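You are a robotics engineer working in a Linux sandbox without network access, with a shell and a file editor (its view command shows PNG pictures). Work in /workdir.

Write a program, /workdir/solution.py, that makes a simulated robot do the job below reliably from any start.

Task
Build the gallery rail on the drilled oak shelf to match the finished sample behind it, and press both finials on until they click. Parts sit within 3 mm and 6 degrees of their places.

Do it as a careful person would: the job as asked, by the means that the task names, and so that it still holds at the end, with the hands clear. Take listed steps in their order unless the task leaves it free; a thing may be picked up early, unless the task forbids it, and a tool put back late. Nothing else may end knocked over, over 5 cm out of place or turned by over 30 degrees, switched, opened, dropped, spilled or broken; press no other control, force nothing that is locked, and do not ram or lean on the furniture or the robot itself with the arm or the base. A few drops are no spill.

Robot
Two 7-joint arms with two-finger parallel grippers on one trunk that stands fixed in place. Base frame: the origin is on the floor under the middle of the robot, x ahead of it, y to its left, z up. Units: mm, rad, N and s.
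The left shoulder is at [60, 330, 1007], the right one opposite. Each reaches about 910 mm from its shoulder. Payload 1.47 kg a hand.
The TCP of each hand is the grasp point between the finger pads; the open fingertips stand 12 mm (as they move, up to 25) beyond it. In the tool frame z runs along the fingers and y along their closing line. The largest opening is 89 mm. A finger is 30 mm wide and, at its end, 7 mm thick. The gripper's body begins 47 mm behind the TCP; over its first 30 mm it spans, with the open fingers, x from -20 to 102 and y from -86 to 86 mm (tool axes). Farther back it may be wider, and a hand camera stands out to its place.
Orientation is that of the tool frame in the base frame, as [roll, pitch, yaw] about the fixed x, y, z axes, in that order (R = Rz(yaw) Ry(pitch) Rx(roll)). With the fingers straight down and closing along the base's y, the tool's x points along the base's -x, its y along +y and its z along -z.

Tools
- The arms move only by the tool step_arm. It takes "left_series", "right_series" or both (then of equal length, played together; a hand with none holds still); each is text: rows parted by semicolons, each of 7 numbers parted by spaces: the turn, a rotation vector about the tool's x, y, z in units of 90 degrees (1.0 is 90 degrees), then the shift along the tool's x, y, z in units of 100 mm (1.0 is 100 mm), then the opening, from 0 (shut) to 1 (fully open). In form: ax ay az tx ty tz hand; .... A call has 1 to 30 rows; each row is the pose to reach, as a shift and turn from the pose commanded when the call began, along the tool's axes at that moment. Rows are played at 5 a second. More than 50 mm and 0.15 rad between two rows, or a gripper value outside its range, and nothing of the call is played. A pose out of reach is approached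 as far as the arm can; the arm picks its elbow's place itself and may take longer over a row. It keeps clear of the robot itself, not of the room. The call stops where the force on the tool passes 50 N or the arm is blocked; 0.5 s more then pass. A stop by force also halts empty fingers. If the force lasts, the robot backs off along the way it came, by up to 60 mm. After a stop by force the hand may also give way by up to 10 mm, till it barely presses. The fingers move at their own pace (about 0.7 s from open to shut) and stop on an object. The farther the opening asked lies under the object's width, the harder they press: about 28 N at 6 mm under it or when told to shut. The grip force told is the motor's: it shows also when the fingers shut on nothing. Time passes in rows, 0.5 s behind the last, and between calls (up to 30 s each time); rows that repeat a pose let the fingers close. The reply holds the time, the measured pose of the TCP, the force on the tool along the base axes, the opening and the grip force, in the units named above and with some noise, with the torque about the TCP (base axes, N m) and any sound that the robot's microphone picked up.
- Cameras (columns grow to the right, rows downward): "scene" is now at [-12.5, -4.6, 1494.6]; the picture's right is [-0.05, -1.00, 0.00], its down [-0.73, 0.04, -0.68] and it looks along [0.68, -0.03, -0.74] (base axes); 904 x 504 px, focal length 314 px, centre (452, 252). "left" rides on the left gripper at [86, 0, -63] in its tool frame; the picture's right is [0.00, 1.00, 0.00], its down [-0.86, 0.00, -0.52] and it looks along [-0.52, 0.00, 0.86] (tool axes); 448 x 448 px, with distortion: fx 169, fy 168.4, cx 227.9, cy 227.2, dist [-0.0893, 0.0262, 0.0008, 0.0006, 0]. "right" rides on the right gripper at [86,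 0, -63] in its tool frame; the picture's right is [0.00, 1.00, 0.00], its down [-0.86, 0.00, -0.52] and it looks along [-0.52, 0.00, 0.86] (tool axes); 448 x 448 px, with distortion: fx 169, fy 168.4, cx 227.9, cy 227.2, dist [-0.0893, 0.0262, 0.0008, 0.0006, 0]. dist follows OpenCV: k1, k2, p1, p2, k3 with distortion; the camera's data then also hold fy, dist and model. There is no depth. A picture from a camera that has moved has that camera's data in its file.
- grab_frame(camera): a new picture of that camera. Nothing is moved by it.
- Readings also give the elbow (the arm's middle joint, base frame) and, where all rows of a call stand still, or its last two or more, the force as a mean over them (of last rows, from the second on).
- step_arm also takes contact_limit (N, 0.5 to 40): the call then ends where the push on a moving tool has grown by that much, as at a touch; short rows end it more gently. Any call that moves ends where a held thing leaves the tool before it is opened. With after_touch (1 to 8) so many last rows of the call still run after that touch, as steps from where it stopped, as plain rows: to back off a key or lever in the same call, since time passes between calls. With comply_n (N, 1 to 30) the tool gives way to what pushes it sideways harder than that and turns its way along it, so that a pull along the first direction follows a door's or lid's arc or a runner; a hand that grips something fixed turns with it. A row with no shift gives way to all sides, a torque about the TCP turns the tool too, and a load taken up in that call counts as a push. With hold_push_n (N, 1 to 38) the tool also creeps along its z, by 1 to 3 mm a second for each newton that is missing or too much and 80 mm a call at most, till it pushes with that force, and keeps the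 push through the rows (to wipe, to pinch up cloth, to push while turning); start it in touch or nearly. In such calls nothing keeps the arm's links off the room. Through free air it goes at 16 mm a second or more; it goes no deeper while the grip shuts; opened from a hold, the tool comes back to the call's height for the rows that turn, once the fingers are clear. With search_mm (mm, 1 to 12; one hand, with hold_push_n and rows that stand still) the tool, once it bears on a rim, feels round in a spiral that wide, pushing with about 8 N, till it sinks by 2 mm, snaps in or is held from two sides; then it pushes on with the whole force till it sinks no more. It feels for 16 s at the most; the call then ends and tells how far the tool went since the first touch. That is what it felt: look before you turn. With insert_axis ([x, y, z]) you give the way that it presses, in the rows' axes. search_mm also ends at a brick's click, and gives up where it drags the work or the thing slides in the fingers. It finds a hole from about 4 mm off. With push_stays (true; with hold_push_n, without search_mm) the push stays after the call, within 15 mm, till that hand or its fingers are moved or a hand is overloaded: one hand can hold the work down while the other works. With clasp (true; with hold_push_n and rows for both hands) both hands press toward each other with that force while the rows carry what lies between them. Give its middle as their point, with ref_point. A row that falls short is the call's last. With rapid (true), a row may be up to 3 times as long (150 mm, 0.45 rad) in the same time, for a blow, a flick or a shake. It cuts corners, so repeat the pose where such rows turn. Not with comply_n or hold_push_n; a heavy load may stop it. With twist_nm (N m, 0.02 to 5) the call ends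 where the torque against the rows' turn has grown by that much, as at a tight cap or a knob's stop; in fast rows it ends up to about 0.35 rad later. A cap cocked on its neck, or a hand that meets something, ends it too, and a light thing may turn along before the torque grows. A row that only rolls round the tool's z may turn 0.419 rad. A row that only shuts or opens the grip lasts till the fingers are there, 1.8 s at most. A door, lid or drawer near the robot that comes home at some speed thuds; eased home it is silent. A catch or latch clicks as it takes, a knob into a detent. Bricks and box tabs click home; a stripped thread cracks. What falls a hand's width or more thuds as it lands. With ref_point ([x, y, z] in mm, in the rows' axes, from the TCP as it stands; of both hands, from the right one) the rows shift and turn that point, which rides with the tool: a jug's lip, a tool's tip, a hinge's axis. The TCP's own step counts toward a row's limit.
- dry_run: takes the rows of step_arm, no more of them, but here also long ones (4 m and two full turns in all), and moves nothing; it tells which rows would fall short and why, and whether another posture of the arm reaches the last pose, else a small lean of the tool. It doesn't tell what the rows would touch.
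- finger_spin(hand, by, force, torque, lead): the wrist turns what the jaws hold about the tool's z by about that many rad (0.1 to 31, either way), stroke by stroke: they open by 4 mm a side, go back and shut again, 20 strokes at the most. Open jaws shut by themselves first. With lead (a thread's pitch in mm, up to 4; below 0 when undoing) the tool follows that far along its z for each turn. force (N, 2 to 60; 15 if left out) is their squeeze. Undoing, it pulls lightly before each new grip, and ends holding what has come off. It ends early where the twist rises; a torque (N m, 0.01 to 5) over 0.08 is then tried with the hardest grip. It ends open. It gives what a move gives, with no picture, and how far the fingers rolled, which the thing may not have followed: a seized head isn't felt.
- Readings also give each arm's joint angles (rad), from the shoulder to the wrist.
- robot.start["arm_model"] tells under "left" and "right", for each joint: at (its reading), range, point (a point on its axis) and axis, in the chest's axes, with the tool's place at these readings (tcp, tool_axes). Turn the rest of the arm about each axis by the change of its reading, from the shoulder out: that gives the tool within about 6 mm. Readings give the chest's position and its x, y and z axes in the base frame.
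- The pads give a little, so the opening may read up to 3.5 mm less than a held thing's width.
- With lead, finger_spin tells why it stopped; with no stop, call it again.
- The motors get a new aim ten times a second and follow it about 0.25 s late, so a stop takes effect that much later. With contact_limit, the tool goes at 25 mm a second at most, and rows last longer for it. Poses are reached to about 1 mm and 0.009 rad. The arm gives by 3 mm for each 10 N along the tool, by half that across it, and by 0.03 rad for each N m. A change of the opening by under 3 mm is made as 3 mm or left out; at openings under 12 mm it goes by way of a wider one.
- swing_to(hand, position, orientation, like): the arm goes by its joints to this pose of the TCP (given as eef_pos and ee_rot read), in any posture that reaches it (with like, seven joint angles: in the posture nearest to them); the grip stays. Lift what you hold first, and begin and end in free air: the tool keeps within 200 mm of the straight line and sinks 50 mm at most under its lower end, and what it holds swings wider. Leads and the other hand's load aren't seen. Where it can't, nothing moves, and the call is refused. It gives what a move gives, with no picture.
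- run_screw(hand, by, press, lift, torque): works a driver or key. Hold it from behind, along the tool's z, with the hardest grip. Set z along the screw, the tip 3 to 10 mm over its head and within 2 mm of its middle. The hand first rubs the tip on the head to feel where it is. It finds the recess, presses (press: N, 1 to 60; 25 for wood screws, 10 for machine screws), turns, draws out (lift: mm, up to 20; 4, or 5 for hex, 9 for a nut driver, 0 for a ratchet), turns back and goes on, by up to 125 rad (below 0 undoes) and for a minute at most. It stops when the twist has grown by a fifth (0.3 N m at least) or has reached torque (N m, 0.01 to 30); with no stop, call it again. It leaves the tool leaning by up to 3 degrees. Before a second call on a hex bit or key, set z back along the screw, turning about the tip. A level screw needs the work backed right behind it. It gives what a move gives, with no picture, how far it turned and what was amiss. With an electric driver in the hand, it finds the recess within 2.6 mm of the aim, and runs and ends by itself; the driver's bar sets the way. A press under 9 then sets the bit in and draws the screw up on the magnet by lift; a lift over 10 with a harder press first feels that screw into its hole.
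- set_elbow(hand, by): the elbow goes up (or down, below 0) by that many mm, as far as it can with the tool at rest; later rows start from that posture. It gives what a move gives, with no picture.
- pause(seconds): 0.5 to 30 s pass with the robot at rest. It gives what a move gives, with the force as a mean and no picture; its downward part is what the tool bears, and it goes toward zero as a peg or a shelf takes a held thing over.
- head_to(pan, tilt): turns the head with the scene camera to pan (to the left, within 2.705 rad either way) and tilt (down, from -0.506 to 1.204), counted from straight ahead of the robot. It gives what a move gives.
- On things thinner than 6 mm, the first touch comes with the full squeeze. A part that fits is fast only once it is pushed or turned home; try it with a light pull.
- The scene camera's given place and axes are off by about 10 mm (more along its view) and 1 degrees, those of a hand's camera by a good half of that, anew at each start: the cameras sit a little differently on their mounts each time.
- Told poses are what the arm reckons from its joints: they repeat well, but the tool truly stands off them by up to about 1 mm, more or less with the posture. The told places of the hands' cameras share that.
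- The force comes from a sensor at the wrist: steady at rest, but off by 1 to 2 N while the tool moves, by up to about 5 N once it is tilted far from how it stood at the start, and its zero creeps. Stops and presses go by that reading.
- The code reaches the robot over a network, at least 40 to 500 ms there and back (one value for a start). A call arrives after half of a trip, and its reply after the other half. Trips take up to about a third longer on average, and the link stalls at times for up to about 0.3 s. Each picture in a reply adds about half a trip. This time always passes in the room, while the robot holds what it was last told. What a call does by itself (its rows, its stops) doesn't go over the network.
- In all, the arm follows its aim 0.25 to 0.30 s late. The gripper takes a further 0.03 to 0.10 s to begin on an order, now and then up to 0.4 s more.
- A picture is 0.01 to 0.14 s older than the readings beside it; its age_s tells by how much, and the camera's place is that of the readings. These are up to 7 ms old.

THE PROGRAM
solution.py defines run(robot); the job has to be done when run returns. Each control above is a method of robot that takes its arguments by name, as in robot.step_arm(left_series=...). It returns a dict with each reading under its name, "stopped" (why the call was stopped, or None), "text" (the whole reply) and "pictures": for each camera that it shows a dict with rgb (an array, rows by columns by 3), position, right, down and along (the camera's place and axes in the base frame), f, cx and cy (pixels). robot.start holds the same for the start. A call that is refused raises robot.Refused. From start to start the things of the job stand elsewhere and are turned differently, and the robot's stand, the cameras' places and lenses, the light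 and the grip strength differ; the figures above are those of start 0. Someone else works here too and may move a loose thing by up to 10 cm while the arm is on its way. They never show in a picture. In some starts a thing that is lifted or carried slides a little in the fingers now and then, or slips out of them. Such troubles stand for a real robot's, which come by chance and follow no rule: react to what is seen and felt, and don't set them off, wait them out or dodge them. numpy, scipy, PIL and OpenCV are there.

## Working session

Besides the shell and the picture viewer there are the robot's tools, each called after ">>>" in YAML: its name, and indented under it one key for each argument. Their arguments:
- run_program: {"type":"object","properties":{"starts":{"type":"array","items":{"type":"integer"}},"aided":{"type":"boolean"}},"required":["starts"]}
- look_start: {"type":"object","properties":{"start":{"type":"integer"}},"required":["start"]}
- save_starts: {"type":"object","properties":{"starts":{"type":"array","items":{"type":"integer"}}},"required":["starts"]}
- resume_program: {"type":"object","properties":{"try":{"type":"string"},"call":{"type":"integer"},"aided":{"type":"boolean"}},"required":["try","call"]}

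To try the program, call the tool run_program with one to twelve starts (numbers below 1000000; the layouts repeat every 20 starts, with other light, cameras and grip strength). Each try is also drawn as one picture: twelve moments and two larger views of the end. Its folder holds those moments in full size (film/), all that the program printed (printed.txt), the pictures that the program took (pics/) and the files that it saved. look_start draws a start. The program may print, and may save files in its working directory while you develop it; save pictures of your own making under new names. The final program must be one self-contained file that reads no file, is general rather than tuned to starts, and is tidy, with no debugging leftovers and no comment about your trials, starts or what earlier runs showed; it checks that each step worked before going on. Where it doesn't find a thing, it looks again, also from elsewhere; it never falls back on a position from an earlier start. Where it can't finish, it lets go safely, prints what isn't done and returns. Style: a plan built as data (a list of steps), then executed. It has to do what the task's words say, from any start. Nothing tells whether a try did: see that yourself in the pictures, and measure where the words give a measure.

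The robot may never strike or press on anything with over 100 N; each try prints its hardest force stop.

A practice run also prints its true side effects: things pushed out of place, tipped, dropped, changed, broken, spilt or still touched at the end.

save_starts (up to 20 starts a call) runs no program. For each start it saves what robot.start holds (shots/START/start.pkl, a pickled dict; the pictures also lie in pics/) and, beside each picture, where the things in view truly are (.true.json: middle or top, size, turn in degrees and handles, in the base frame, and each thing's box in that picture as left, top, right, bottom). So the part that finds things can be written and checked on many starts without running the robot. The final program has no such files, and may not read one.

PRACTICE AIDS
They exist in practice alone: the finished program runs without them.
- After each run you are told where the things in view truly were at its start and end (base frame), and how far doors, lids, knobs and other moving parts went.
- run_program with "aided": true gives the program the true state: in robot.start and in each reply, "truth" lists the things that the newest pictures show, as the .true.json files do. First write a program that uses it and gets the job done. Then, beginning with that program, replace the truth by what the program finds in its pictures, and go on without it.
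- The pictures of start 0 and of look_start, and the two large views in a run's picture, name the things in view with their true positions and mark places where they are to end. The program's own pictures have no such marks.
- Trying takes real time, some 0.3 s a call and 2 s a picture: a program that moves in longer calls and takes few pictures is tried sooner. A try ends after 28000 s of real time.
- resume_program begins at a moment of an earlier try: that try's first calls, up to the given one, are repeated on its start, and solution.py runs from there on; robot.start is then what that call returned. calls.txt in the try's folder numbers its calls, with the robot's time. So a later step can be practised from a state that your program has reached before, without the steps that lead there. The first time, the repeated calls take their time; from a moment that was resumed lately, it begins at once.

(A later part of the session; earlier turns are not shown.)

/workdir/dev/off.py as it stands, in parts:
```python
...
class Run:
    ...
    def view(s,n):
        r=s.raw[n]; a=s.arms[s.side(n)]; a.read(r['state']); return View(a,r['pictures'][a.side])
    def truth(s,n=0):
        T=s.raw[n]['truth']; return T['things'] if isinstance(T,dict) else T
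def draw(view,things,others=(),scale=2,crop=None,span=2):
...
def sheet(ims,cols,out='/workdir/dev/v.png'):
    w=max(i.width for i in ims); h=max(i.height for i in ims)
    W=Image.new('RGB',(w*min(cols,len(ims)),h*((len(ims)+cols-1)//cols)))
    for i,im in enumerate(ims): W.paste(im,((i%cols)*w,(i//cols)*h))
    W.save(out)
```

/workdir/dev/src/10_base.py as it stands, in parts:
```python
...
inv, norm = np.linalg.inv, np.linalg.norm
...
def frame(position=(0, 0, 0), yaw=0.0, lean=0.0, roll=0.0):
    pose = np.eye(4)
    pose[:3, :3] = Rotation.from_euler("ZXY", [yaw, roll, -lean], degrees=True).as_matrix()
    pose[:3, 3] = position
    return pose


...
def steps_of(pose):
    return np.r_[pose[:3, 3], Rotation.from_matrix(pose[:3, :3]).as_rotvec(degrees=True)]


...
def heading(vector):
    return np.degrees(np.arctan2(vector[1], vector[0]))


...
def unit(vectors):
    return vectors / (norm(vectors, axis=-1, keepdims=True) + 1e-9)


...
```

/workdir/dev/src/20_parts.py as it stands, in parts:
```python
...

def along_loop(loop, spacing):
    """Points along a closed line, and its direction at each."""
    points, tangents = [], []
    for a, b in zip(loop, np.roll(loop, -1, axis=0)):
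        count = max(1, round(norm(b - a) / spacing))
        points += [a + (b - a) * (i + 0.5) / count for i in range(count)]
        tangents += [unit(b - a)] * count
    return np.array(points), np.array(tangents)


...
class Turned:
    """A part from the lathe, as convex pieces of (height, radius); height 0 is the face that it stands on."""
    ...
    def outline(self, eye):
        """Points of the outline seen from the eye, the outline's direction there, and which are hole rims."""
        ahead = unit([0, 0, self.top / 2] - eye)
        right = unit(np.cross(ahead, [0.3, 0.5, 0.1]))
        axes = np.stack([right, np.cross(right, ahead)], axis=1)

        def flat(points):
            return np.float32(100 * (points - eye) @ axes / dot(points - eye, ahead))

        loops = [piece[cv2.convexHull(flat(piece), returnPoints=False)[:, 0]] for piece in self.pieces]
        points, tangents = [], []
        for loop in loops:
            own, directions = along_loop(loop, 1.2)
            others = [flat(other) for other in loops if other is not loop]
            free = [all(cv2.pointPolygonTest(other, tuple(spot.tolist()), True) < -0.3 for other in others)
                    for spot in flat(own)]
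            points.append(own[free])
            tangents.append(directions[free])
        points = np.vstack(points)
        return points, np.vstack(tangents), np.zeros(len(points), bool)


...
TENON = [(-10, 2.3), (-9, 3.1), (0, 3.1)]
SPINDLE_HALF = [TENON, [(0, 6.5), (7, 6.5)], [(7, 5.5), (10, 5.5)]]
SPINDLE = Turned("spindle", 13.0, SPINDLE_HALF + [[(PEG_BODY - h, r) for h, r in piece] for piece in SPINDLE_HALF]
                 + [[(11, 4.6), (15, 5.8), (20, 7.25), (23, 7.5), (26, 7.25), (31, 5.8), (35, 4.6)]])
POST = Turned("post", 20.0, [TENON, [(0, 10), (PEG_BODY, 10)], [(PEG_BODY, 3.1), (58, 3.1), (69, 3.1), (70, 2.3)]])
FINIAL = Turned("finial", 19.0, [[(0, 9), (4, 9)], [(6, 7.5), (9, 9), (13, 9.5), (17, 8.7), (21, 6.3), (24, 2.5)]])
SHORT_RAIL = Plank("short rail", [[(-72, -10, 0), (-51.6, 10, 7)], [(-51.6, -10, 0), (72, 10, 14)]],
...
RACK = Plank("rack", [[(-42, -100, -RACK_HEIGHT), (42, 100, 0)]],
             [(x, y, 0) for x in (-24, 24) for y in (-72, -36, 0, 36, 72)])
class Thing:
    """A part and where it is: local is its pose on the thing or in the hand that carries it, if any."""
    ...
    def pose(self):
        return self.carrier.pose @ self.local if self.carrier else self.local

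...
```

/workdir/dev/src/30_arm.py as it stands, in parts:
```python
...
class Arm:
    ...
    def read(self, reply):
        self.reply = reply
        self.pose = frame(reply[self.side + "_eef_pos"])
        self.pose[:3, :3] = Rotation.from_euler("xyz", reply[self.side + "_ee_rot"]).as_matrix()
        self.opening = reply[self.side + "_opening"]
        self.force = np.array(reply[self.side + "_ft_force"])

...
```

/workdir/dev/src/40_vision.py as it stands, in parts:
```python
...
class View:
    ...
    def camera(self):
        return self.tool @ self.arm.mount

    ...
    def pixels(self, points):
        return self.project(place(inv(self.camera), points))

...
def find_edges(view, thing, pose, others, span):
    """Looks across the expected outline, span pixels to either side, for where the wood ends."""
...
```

View /workdir/dev/v.png

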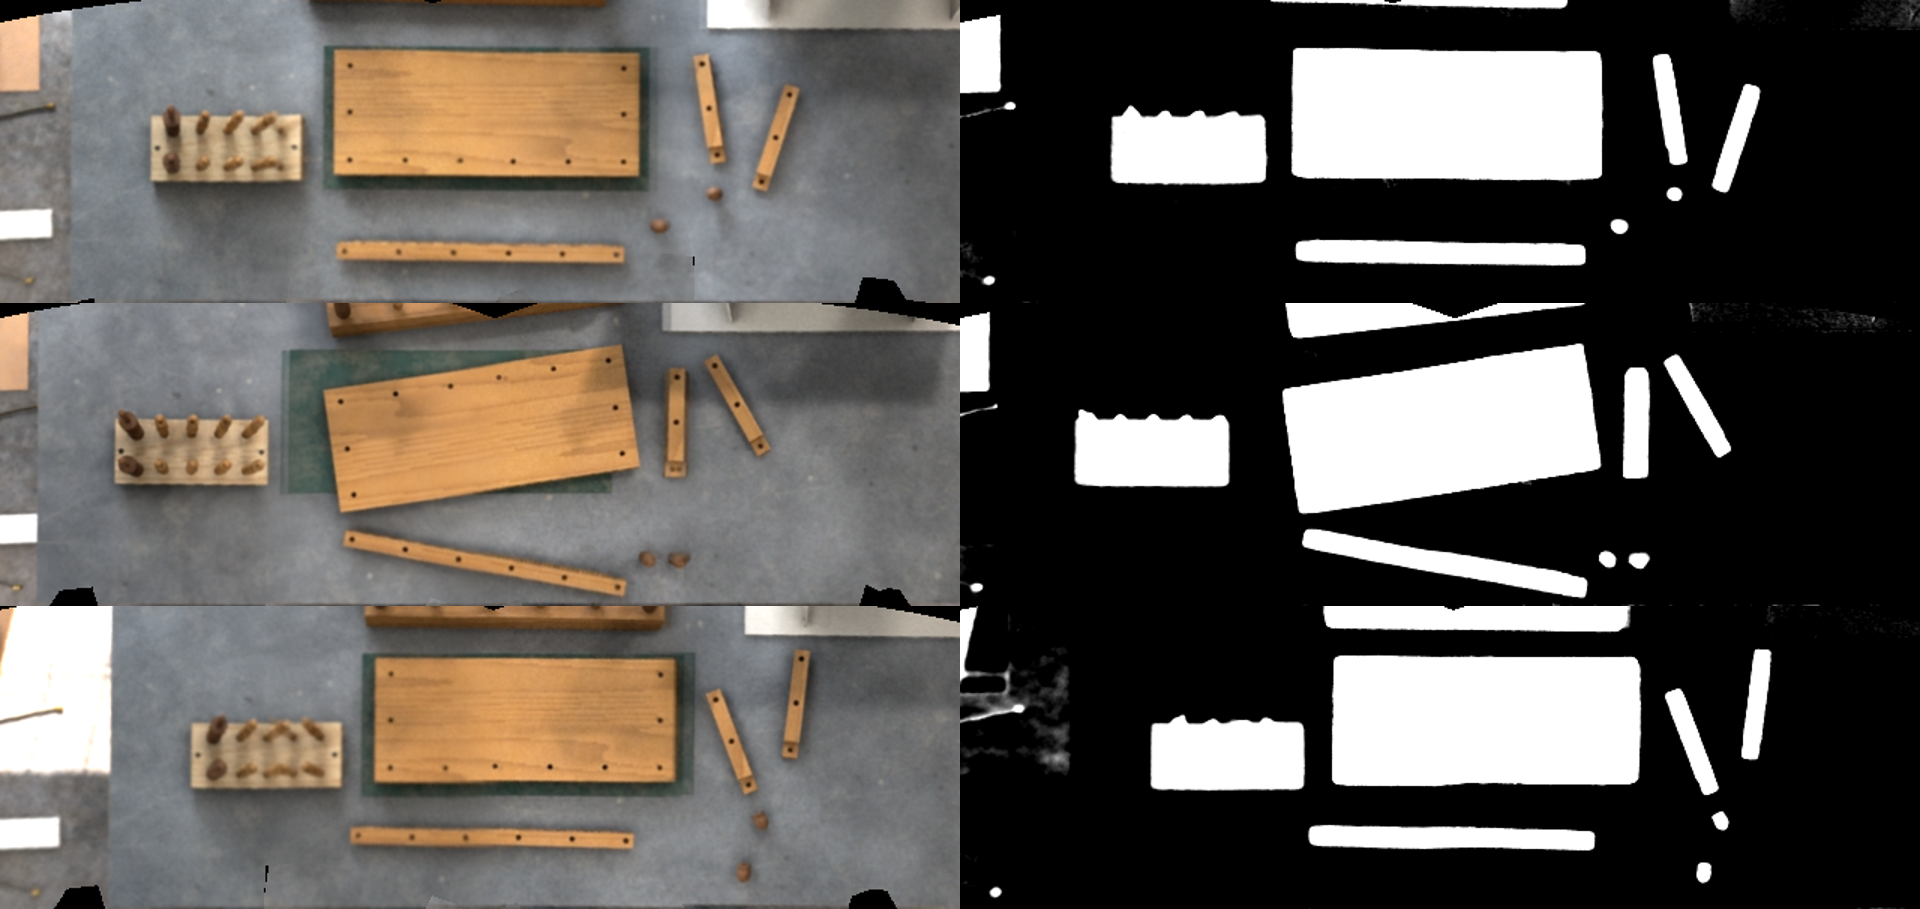

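```bash
cd /workdir; cat >> dev/off.py <<'E'
def calib(r,ns):
    t=r.truth()[0]; V=[r.view(n) for n in ns]
    sh=Thing(SHELF,frame((*t['centre'][:2],761),t['yaw']+90))
    sh.local,share=fit(sh,V,[],np.array([10,10,10,.2,.2,5]),spans=(14,8,4,2,2),mount_spread=np.array([8,8,15,1,1,1]))
    return sh
def around(v,p,w):
    c=v.pixels(np.array([p]))[0]; return (c[0]-w,c[1]-w,c[0]+w,c[1]+w)
E
cat > dev/o4.py <<'E'
from off import *
ims=[]
for d in sorted(glob.glob('runs/010_*')):
    r=Run(d); sh=calib(r,[9,10,11,12,13]); z=sh.pose[2,3]-21
    V=[r.view(n) for n in (15,16)]
    for t in r.truth():
        if 'finial' not in t['name']: continue
        c=np.array([*t['centre'][:2],z]); t0=time.time()
        H=[frame(c)]+[frame(c+[0,0,9.5],y,-88)@frame((0,0,-12)) for y in range(0,360,45)]
        F=[fit(Thing(FINIAL,h),V,[],np.array([10,10,.7,.1,.1,20]),spans=(6,3,2,2)) for h in H]
        k=np.argmax([f[1] for f in F]); th=Thing(FINIAL,F[k][0])
        print(d[-3:],t['centre'],t['yaw'],t['tilt'],'->',th.middle,'%.0f'%heading(th.pose[:,2]),k,np.array([f[1] for f in F]),'%.1fs'%(time.time()-t0))
        ims+=[draw(v,[th],scale=8,crop=around(v,th.middle,22)) for v in V]
sheet(ims,6)
E
python dev/o4.py
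```

```text
100 [597.0, -241.0, 752.0] -67.0 0 -> [ 596.5  -241.3   752.04] -139 0 [0.94 0.36 0.37 0.41 0.37 0.34 0.34 0.44 0.43] 0.5s
100 [640.0, -312.0, 752.0] -112.0 0 -> [ 639.48 -313.16  752.1 ] -38 0 [0.99 0.38 0.37 0.48 0.45 0.37 0.43 0.46 0.44] 0.5s
101 [566.0, -199.0, 752.0] -85.0 0 -> [ 566.   -199.52  752.29] -60 0 [0.93 0.28 0.38 0.63 0.63 0.29 0.25 0.59 0.53] 0.5s
101 [608.0, -247.0, 749.0] -154.0 88 -> [ 607.06 -247.7   749.58] 27 2 [0.51 0.67 0.67 0.33 0.32 0.34 0.38 0.35 0.34] 0.5s
103 [556.0, -226.0, 752.0] -85.0 0 -> [ 555.89 -225.53  751.74] -102 0 [0.97 0.5  0.29 0.59 0.59 0.45 0.28 0.58 0.59] 0.5s
103 [554.0, -267.0, 752.0] -83.0 0 -> [ 554.18 -266.    751.9 ] 166 0 [0.99 0.52 0.46 0.4  0.36 0.36 0.25 0.25 0.34] 0.6s
118 [538.0, -353.0, 749.0] -4.0 88 -> [ 539.44 -351.91  746.88] 175 5 [0.61 0.52 0.36 0.31 0.47 0.82 0.48 0.36 0.57] 0.5s
118 [609.0, -376.0, 749.0] 28.0 88 -> [ 610.84 -375.67  746.58] -152 6 [0.38 0.36 0.37 0.34 0.3  0.56 0.59 0.31 0.28] 0.5s
```

View /workdir/dev/v.png

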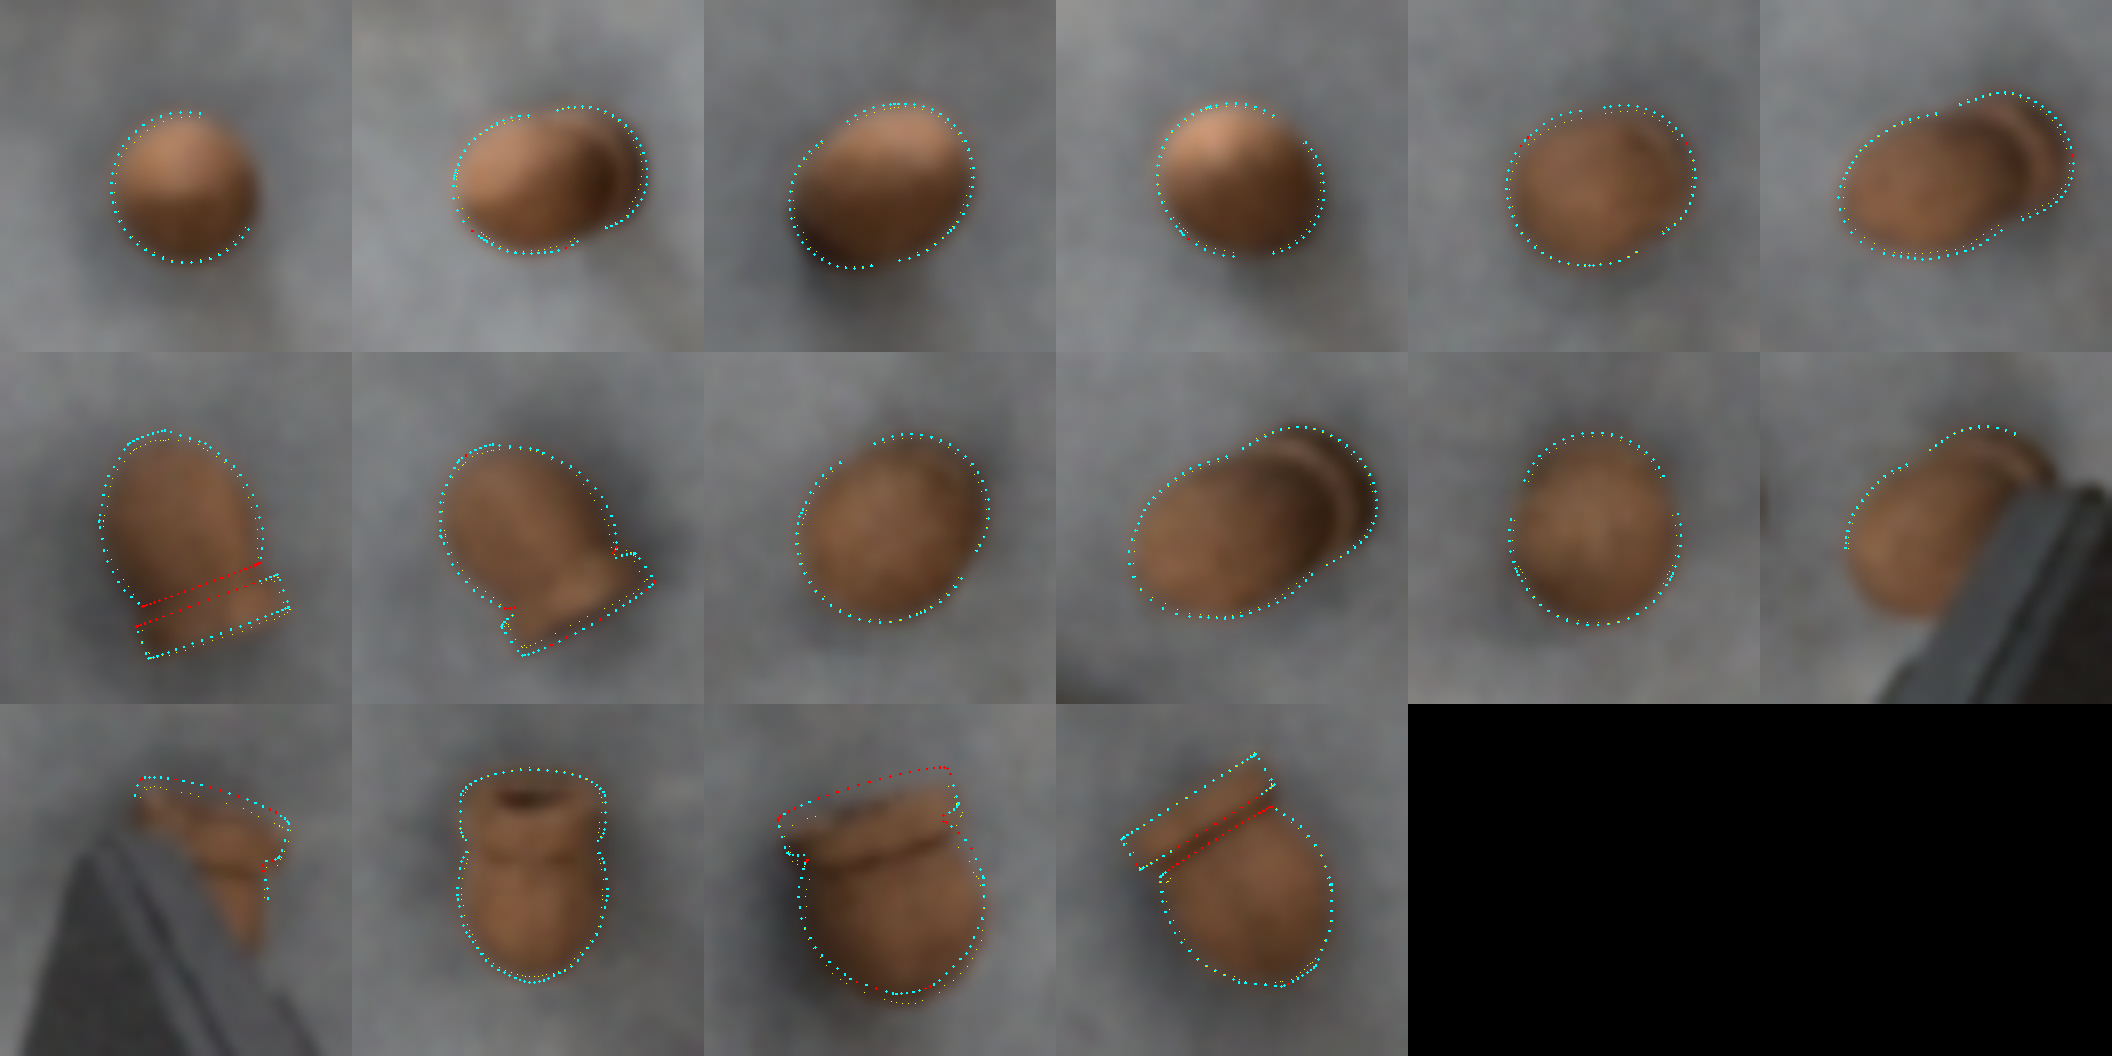

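```bash
cd /workdir; python - <<'E'
import re
f='dev/src/20_parts.py'; s=open(f).read()
old=s[s.index("            own, directions = along_loop(loop, 1.2)"):s.index("            points.append(own[free])")]
new='''            own, directions = along_loop(loop, 1.2)
            others = [flat(other) for other in loops if other is not loop]
            beside = flat(own + 0.5 * unit(np.cross(directions, eye - own)))
            free = [all(cv2.pointPolygonTest(other, tuple(spot.tolist()), False) < 0 for other in others)
                    for spot in beside]
'''
s=s.replace(old,new)
s=s.replace('FINIAL = Turned("finial", 19.0, [[(0, 9), (4, 9)], [(6, 7.5), (9, 9), (13, 9.5), (17, 8.7), (21, 6.3), (24, 2.5)]])',
'FINIAL = Turned("finial", 19.0, [[(0, 9), (3.5, 9), (5.5, 7.5)],\n                                 [(5, 7.2), (9, 9), (13, 9.5), (17, 8.6), (21, 6), (23.5, 2.5)]])')
s=s.replace('[(7, 5.5), (10, 5.5)]]','[(7, 5.5), (10, 5.5), (11, 4.6)]]')
open(f,'w').write(s)
f='dev/src/20_parts.py'; s=open(f).read()
s=s.replace('''def along_loop(loop, spacing):
    """Points along a closed line, and its direction at each."""
    points, tangents = [], []
    for a, b in zip(loop, np.roll(loop, -1, axis=0)):
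        count = max(1, round(norm(b - a) / spacing))
        points += [a + (b - a) * (i + 0.5) / count for i in range(count)]
        tangents += [unit(b - a)] * count
    return np.array(points), np.array(tangents)
''','''def along_loop(loop, spacing):
    """Evenly spaced points along a closed line, and its direction at each."""
    sides = np.roll(loop, -1, axis=0) - loop
    ends = np.cumsum(norm(sides, axis=1))
    stations = np.arange(spacing / 2, ends[-1], spacing)
    side = np.searchsorted(ends, stations)
    tangents = unit(sides[side])
    return loop[side] + sides[side] - (ends[side] - stations)[:, None] * tangents, tangents
''')
open(f,'w').write(s)
E
cat > dev/o4.py <<'E'
from off import *
ims=[];st=[]
for d in sorted(glob.glob('runs/010_*')):
    r=Run(d); sh=calib(r,[9,10,11,12,13]); z=sh.pose[2,3]-21
    V=[r.view(n) for n in (15,16)]
    for t in r.truth():
        if 'finial' not in t['name']: continue
        c=np.array([*t['centre'][:2],z]); t0=time.time()
        H=[frame(c)]+[frame(c+[0,0,9.5],y,-88)@frame((0,0,-12)) for y in range(0,360,45)]
        F=[fit(Thing(FINIAL,h),V,[],np.array([10,10,2,.1,.1,20]),spans=(6,3,2,2)) for h in H]
        k=np.argmax([f[1] for f in F]); th=Thing(FINIAL,F[k][0])
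        print(d[-3:],t['centre'],t['yaw'],t['tilt'],'->',th.middle,'%.0f'%heading(th.pose[:,2]),k,np.array([f[1] for f in F]),'%.1fs'%(time.time()-t0))
        ims+=[draw(v,[th],scale=6,crop=around(v,th.middle,22)) for v in V]
        for v in V:
            m=find_edges(v,th,th.pose,[],2)
            st+=[(p[2],o*norm(th.middle-v.camera[:3,3])/169) for p,o,c in zip(m.points,m.offsets,m.clear) if c]
st=np.array(st)
for h in range(0,25,2):
    k=(st[:,0]>=h-.01)&(st[:,0]<h+2)
    if k.any(): print(h,k.sum(),'%.2f'%np.median(st[k,1]))
r=Run('runs/010_start103'); sh=calib(r,[2,3,4,5,6]); v=r.view(7); V=[v,r.view(1)]
rack=Thing(RACK,frame((700,385,758))); pegs=[Thing(POST if h[1]>70 else SPINDLE,frame(h),rack) for h in RACK.holes]
rack.local,s=fit(rack,[v],pegs,np.array([10,10,3,.1,.1,5])); print(steps_of(rack.pose),s)
sheet(ims,8)
sheet([draw(v,[rack],pegs,scale=5,crop=(60,130,290,260)),draw(v,pegs,pegs[:0],scale=5,crop=(60,130,290,260))],1,'dev/v2.png')
a=Image.open('dev/v.png');b=Image.open('dev/v2.png');W=Image.new('RGB',(2300,a.height+650));W.paste(a,(0,0));W.paste(b.crop((0,0,1150,650)),(0,a.height));W.paste(b.crop((0,650,1150,1300)),(1150,a.height));W.save('dev/v.png')
E
python dev/o4.py
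```

```text
100 [597.0, -241.0, 752.0] -67.0 0 -> [ 596.49 -241.26  751.85] 160 0 [0.94 0.37 0.42 0.48 0.53 0.37 0.45 0.65 0.55] 0.4s
100 [640.0, -312.0, 752.0] -112.0 0 -> [ 639.5  -313.19  751.89] 160 0 [0.97 0.4  0.37 0.46 0.48 0.33 0.45 0.5  0.48] 0.4s
101 [566.0, -199.0, 752.0] -85.0 0 -> [ 566.04 -199.69  752.38] -40 0 [0.93 0.34 0.44 0.64 0.72 0.25 0.37 0.69 0.68] 0.4s
101 [608.0, -247.0, 749.0] -154.0 88 -> [ 607.05 -247.76  749.62] 25 1 [0.5  0.88 0.86 0.41 0.32 0.41 0.39 0.36 0.38] 0.3s
103 [556.0, -226.0, 752.0] -85.0 0 -> [ 555.87 -225.57  751.69] -89 0 [0.98 0.51 0.44 0.68 0.68 0.5  0.24 0.64 0.65] 0.4s
103 [554.0, -267.0, 752.0] -83.0 0 -> [ 554.18 -266.    751.8 ] 115 0 [0.98 0.53 0.5  0.43 0.44 0.32 0.38 0.48 0.42] 0.4s
118 [538.0, -353.0, 749.0] -4.0 88 -> [ 539.1  -351.88  746.22] 176 5 [0.64 0.54 0.38 0.48 0.52 0.85 0.48 0.37 0.56] 0.4s
118 [609.0, -376.0, 749.0] 28.0 88 -> [ 609.57 -376.19  746.62] -154 5 [0.41 0.39 0.42 0.35 0.35 0.71 0.7  0.38 0.3 ] 0.4s
0 356 -0.31
2 80 -0.05
4 21 -0.12
6 17 -0.27
8 45 -0.33
10 38 -0.39
12 202 -0.42
14 45 -0.31
16 145 -0.25
18 34 -0.24
20 64 -0.36
22 39 -0.45
[699.42 384.68 758.55  -0.01   0.    -0.44] 0.9960350196489781
```

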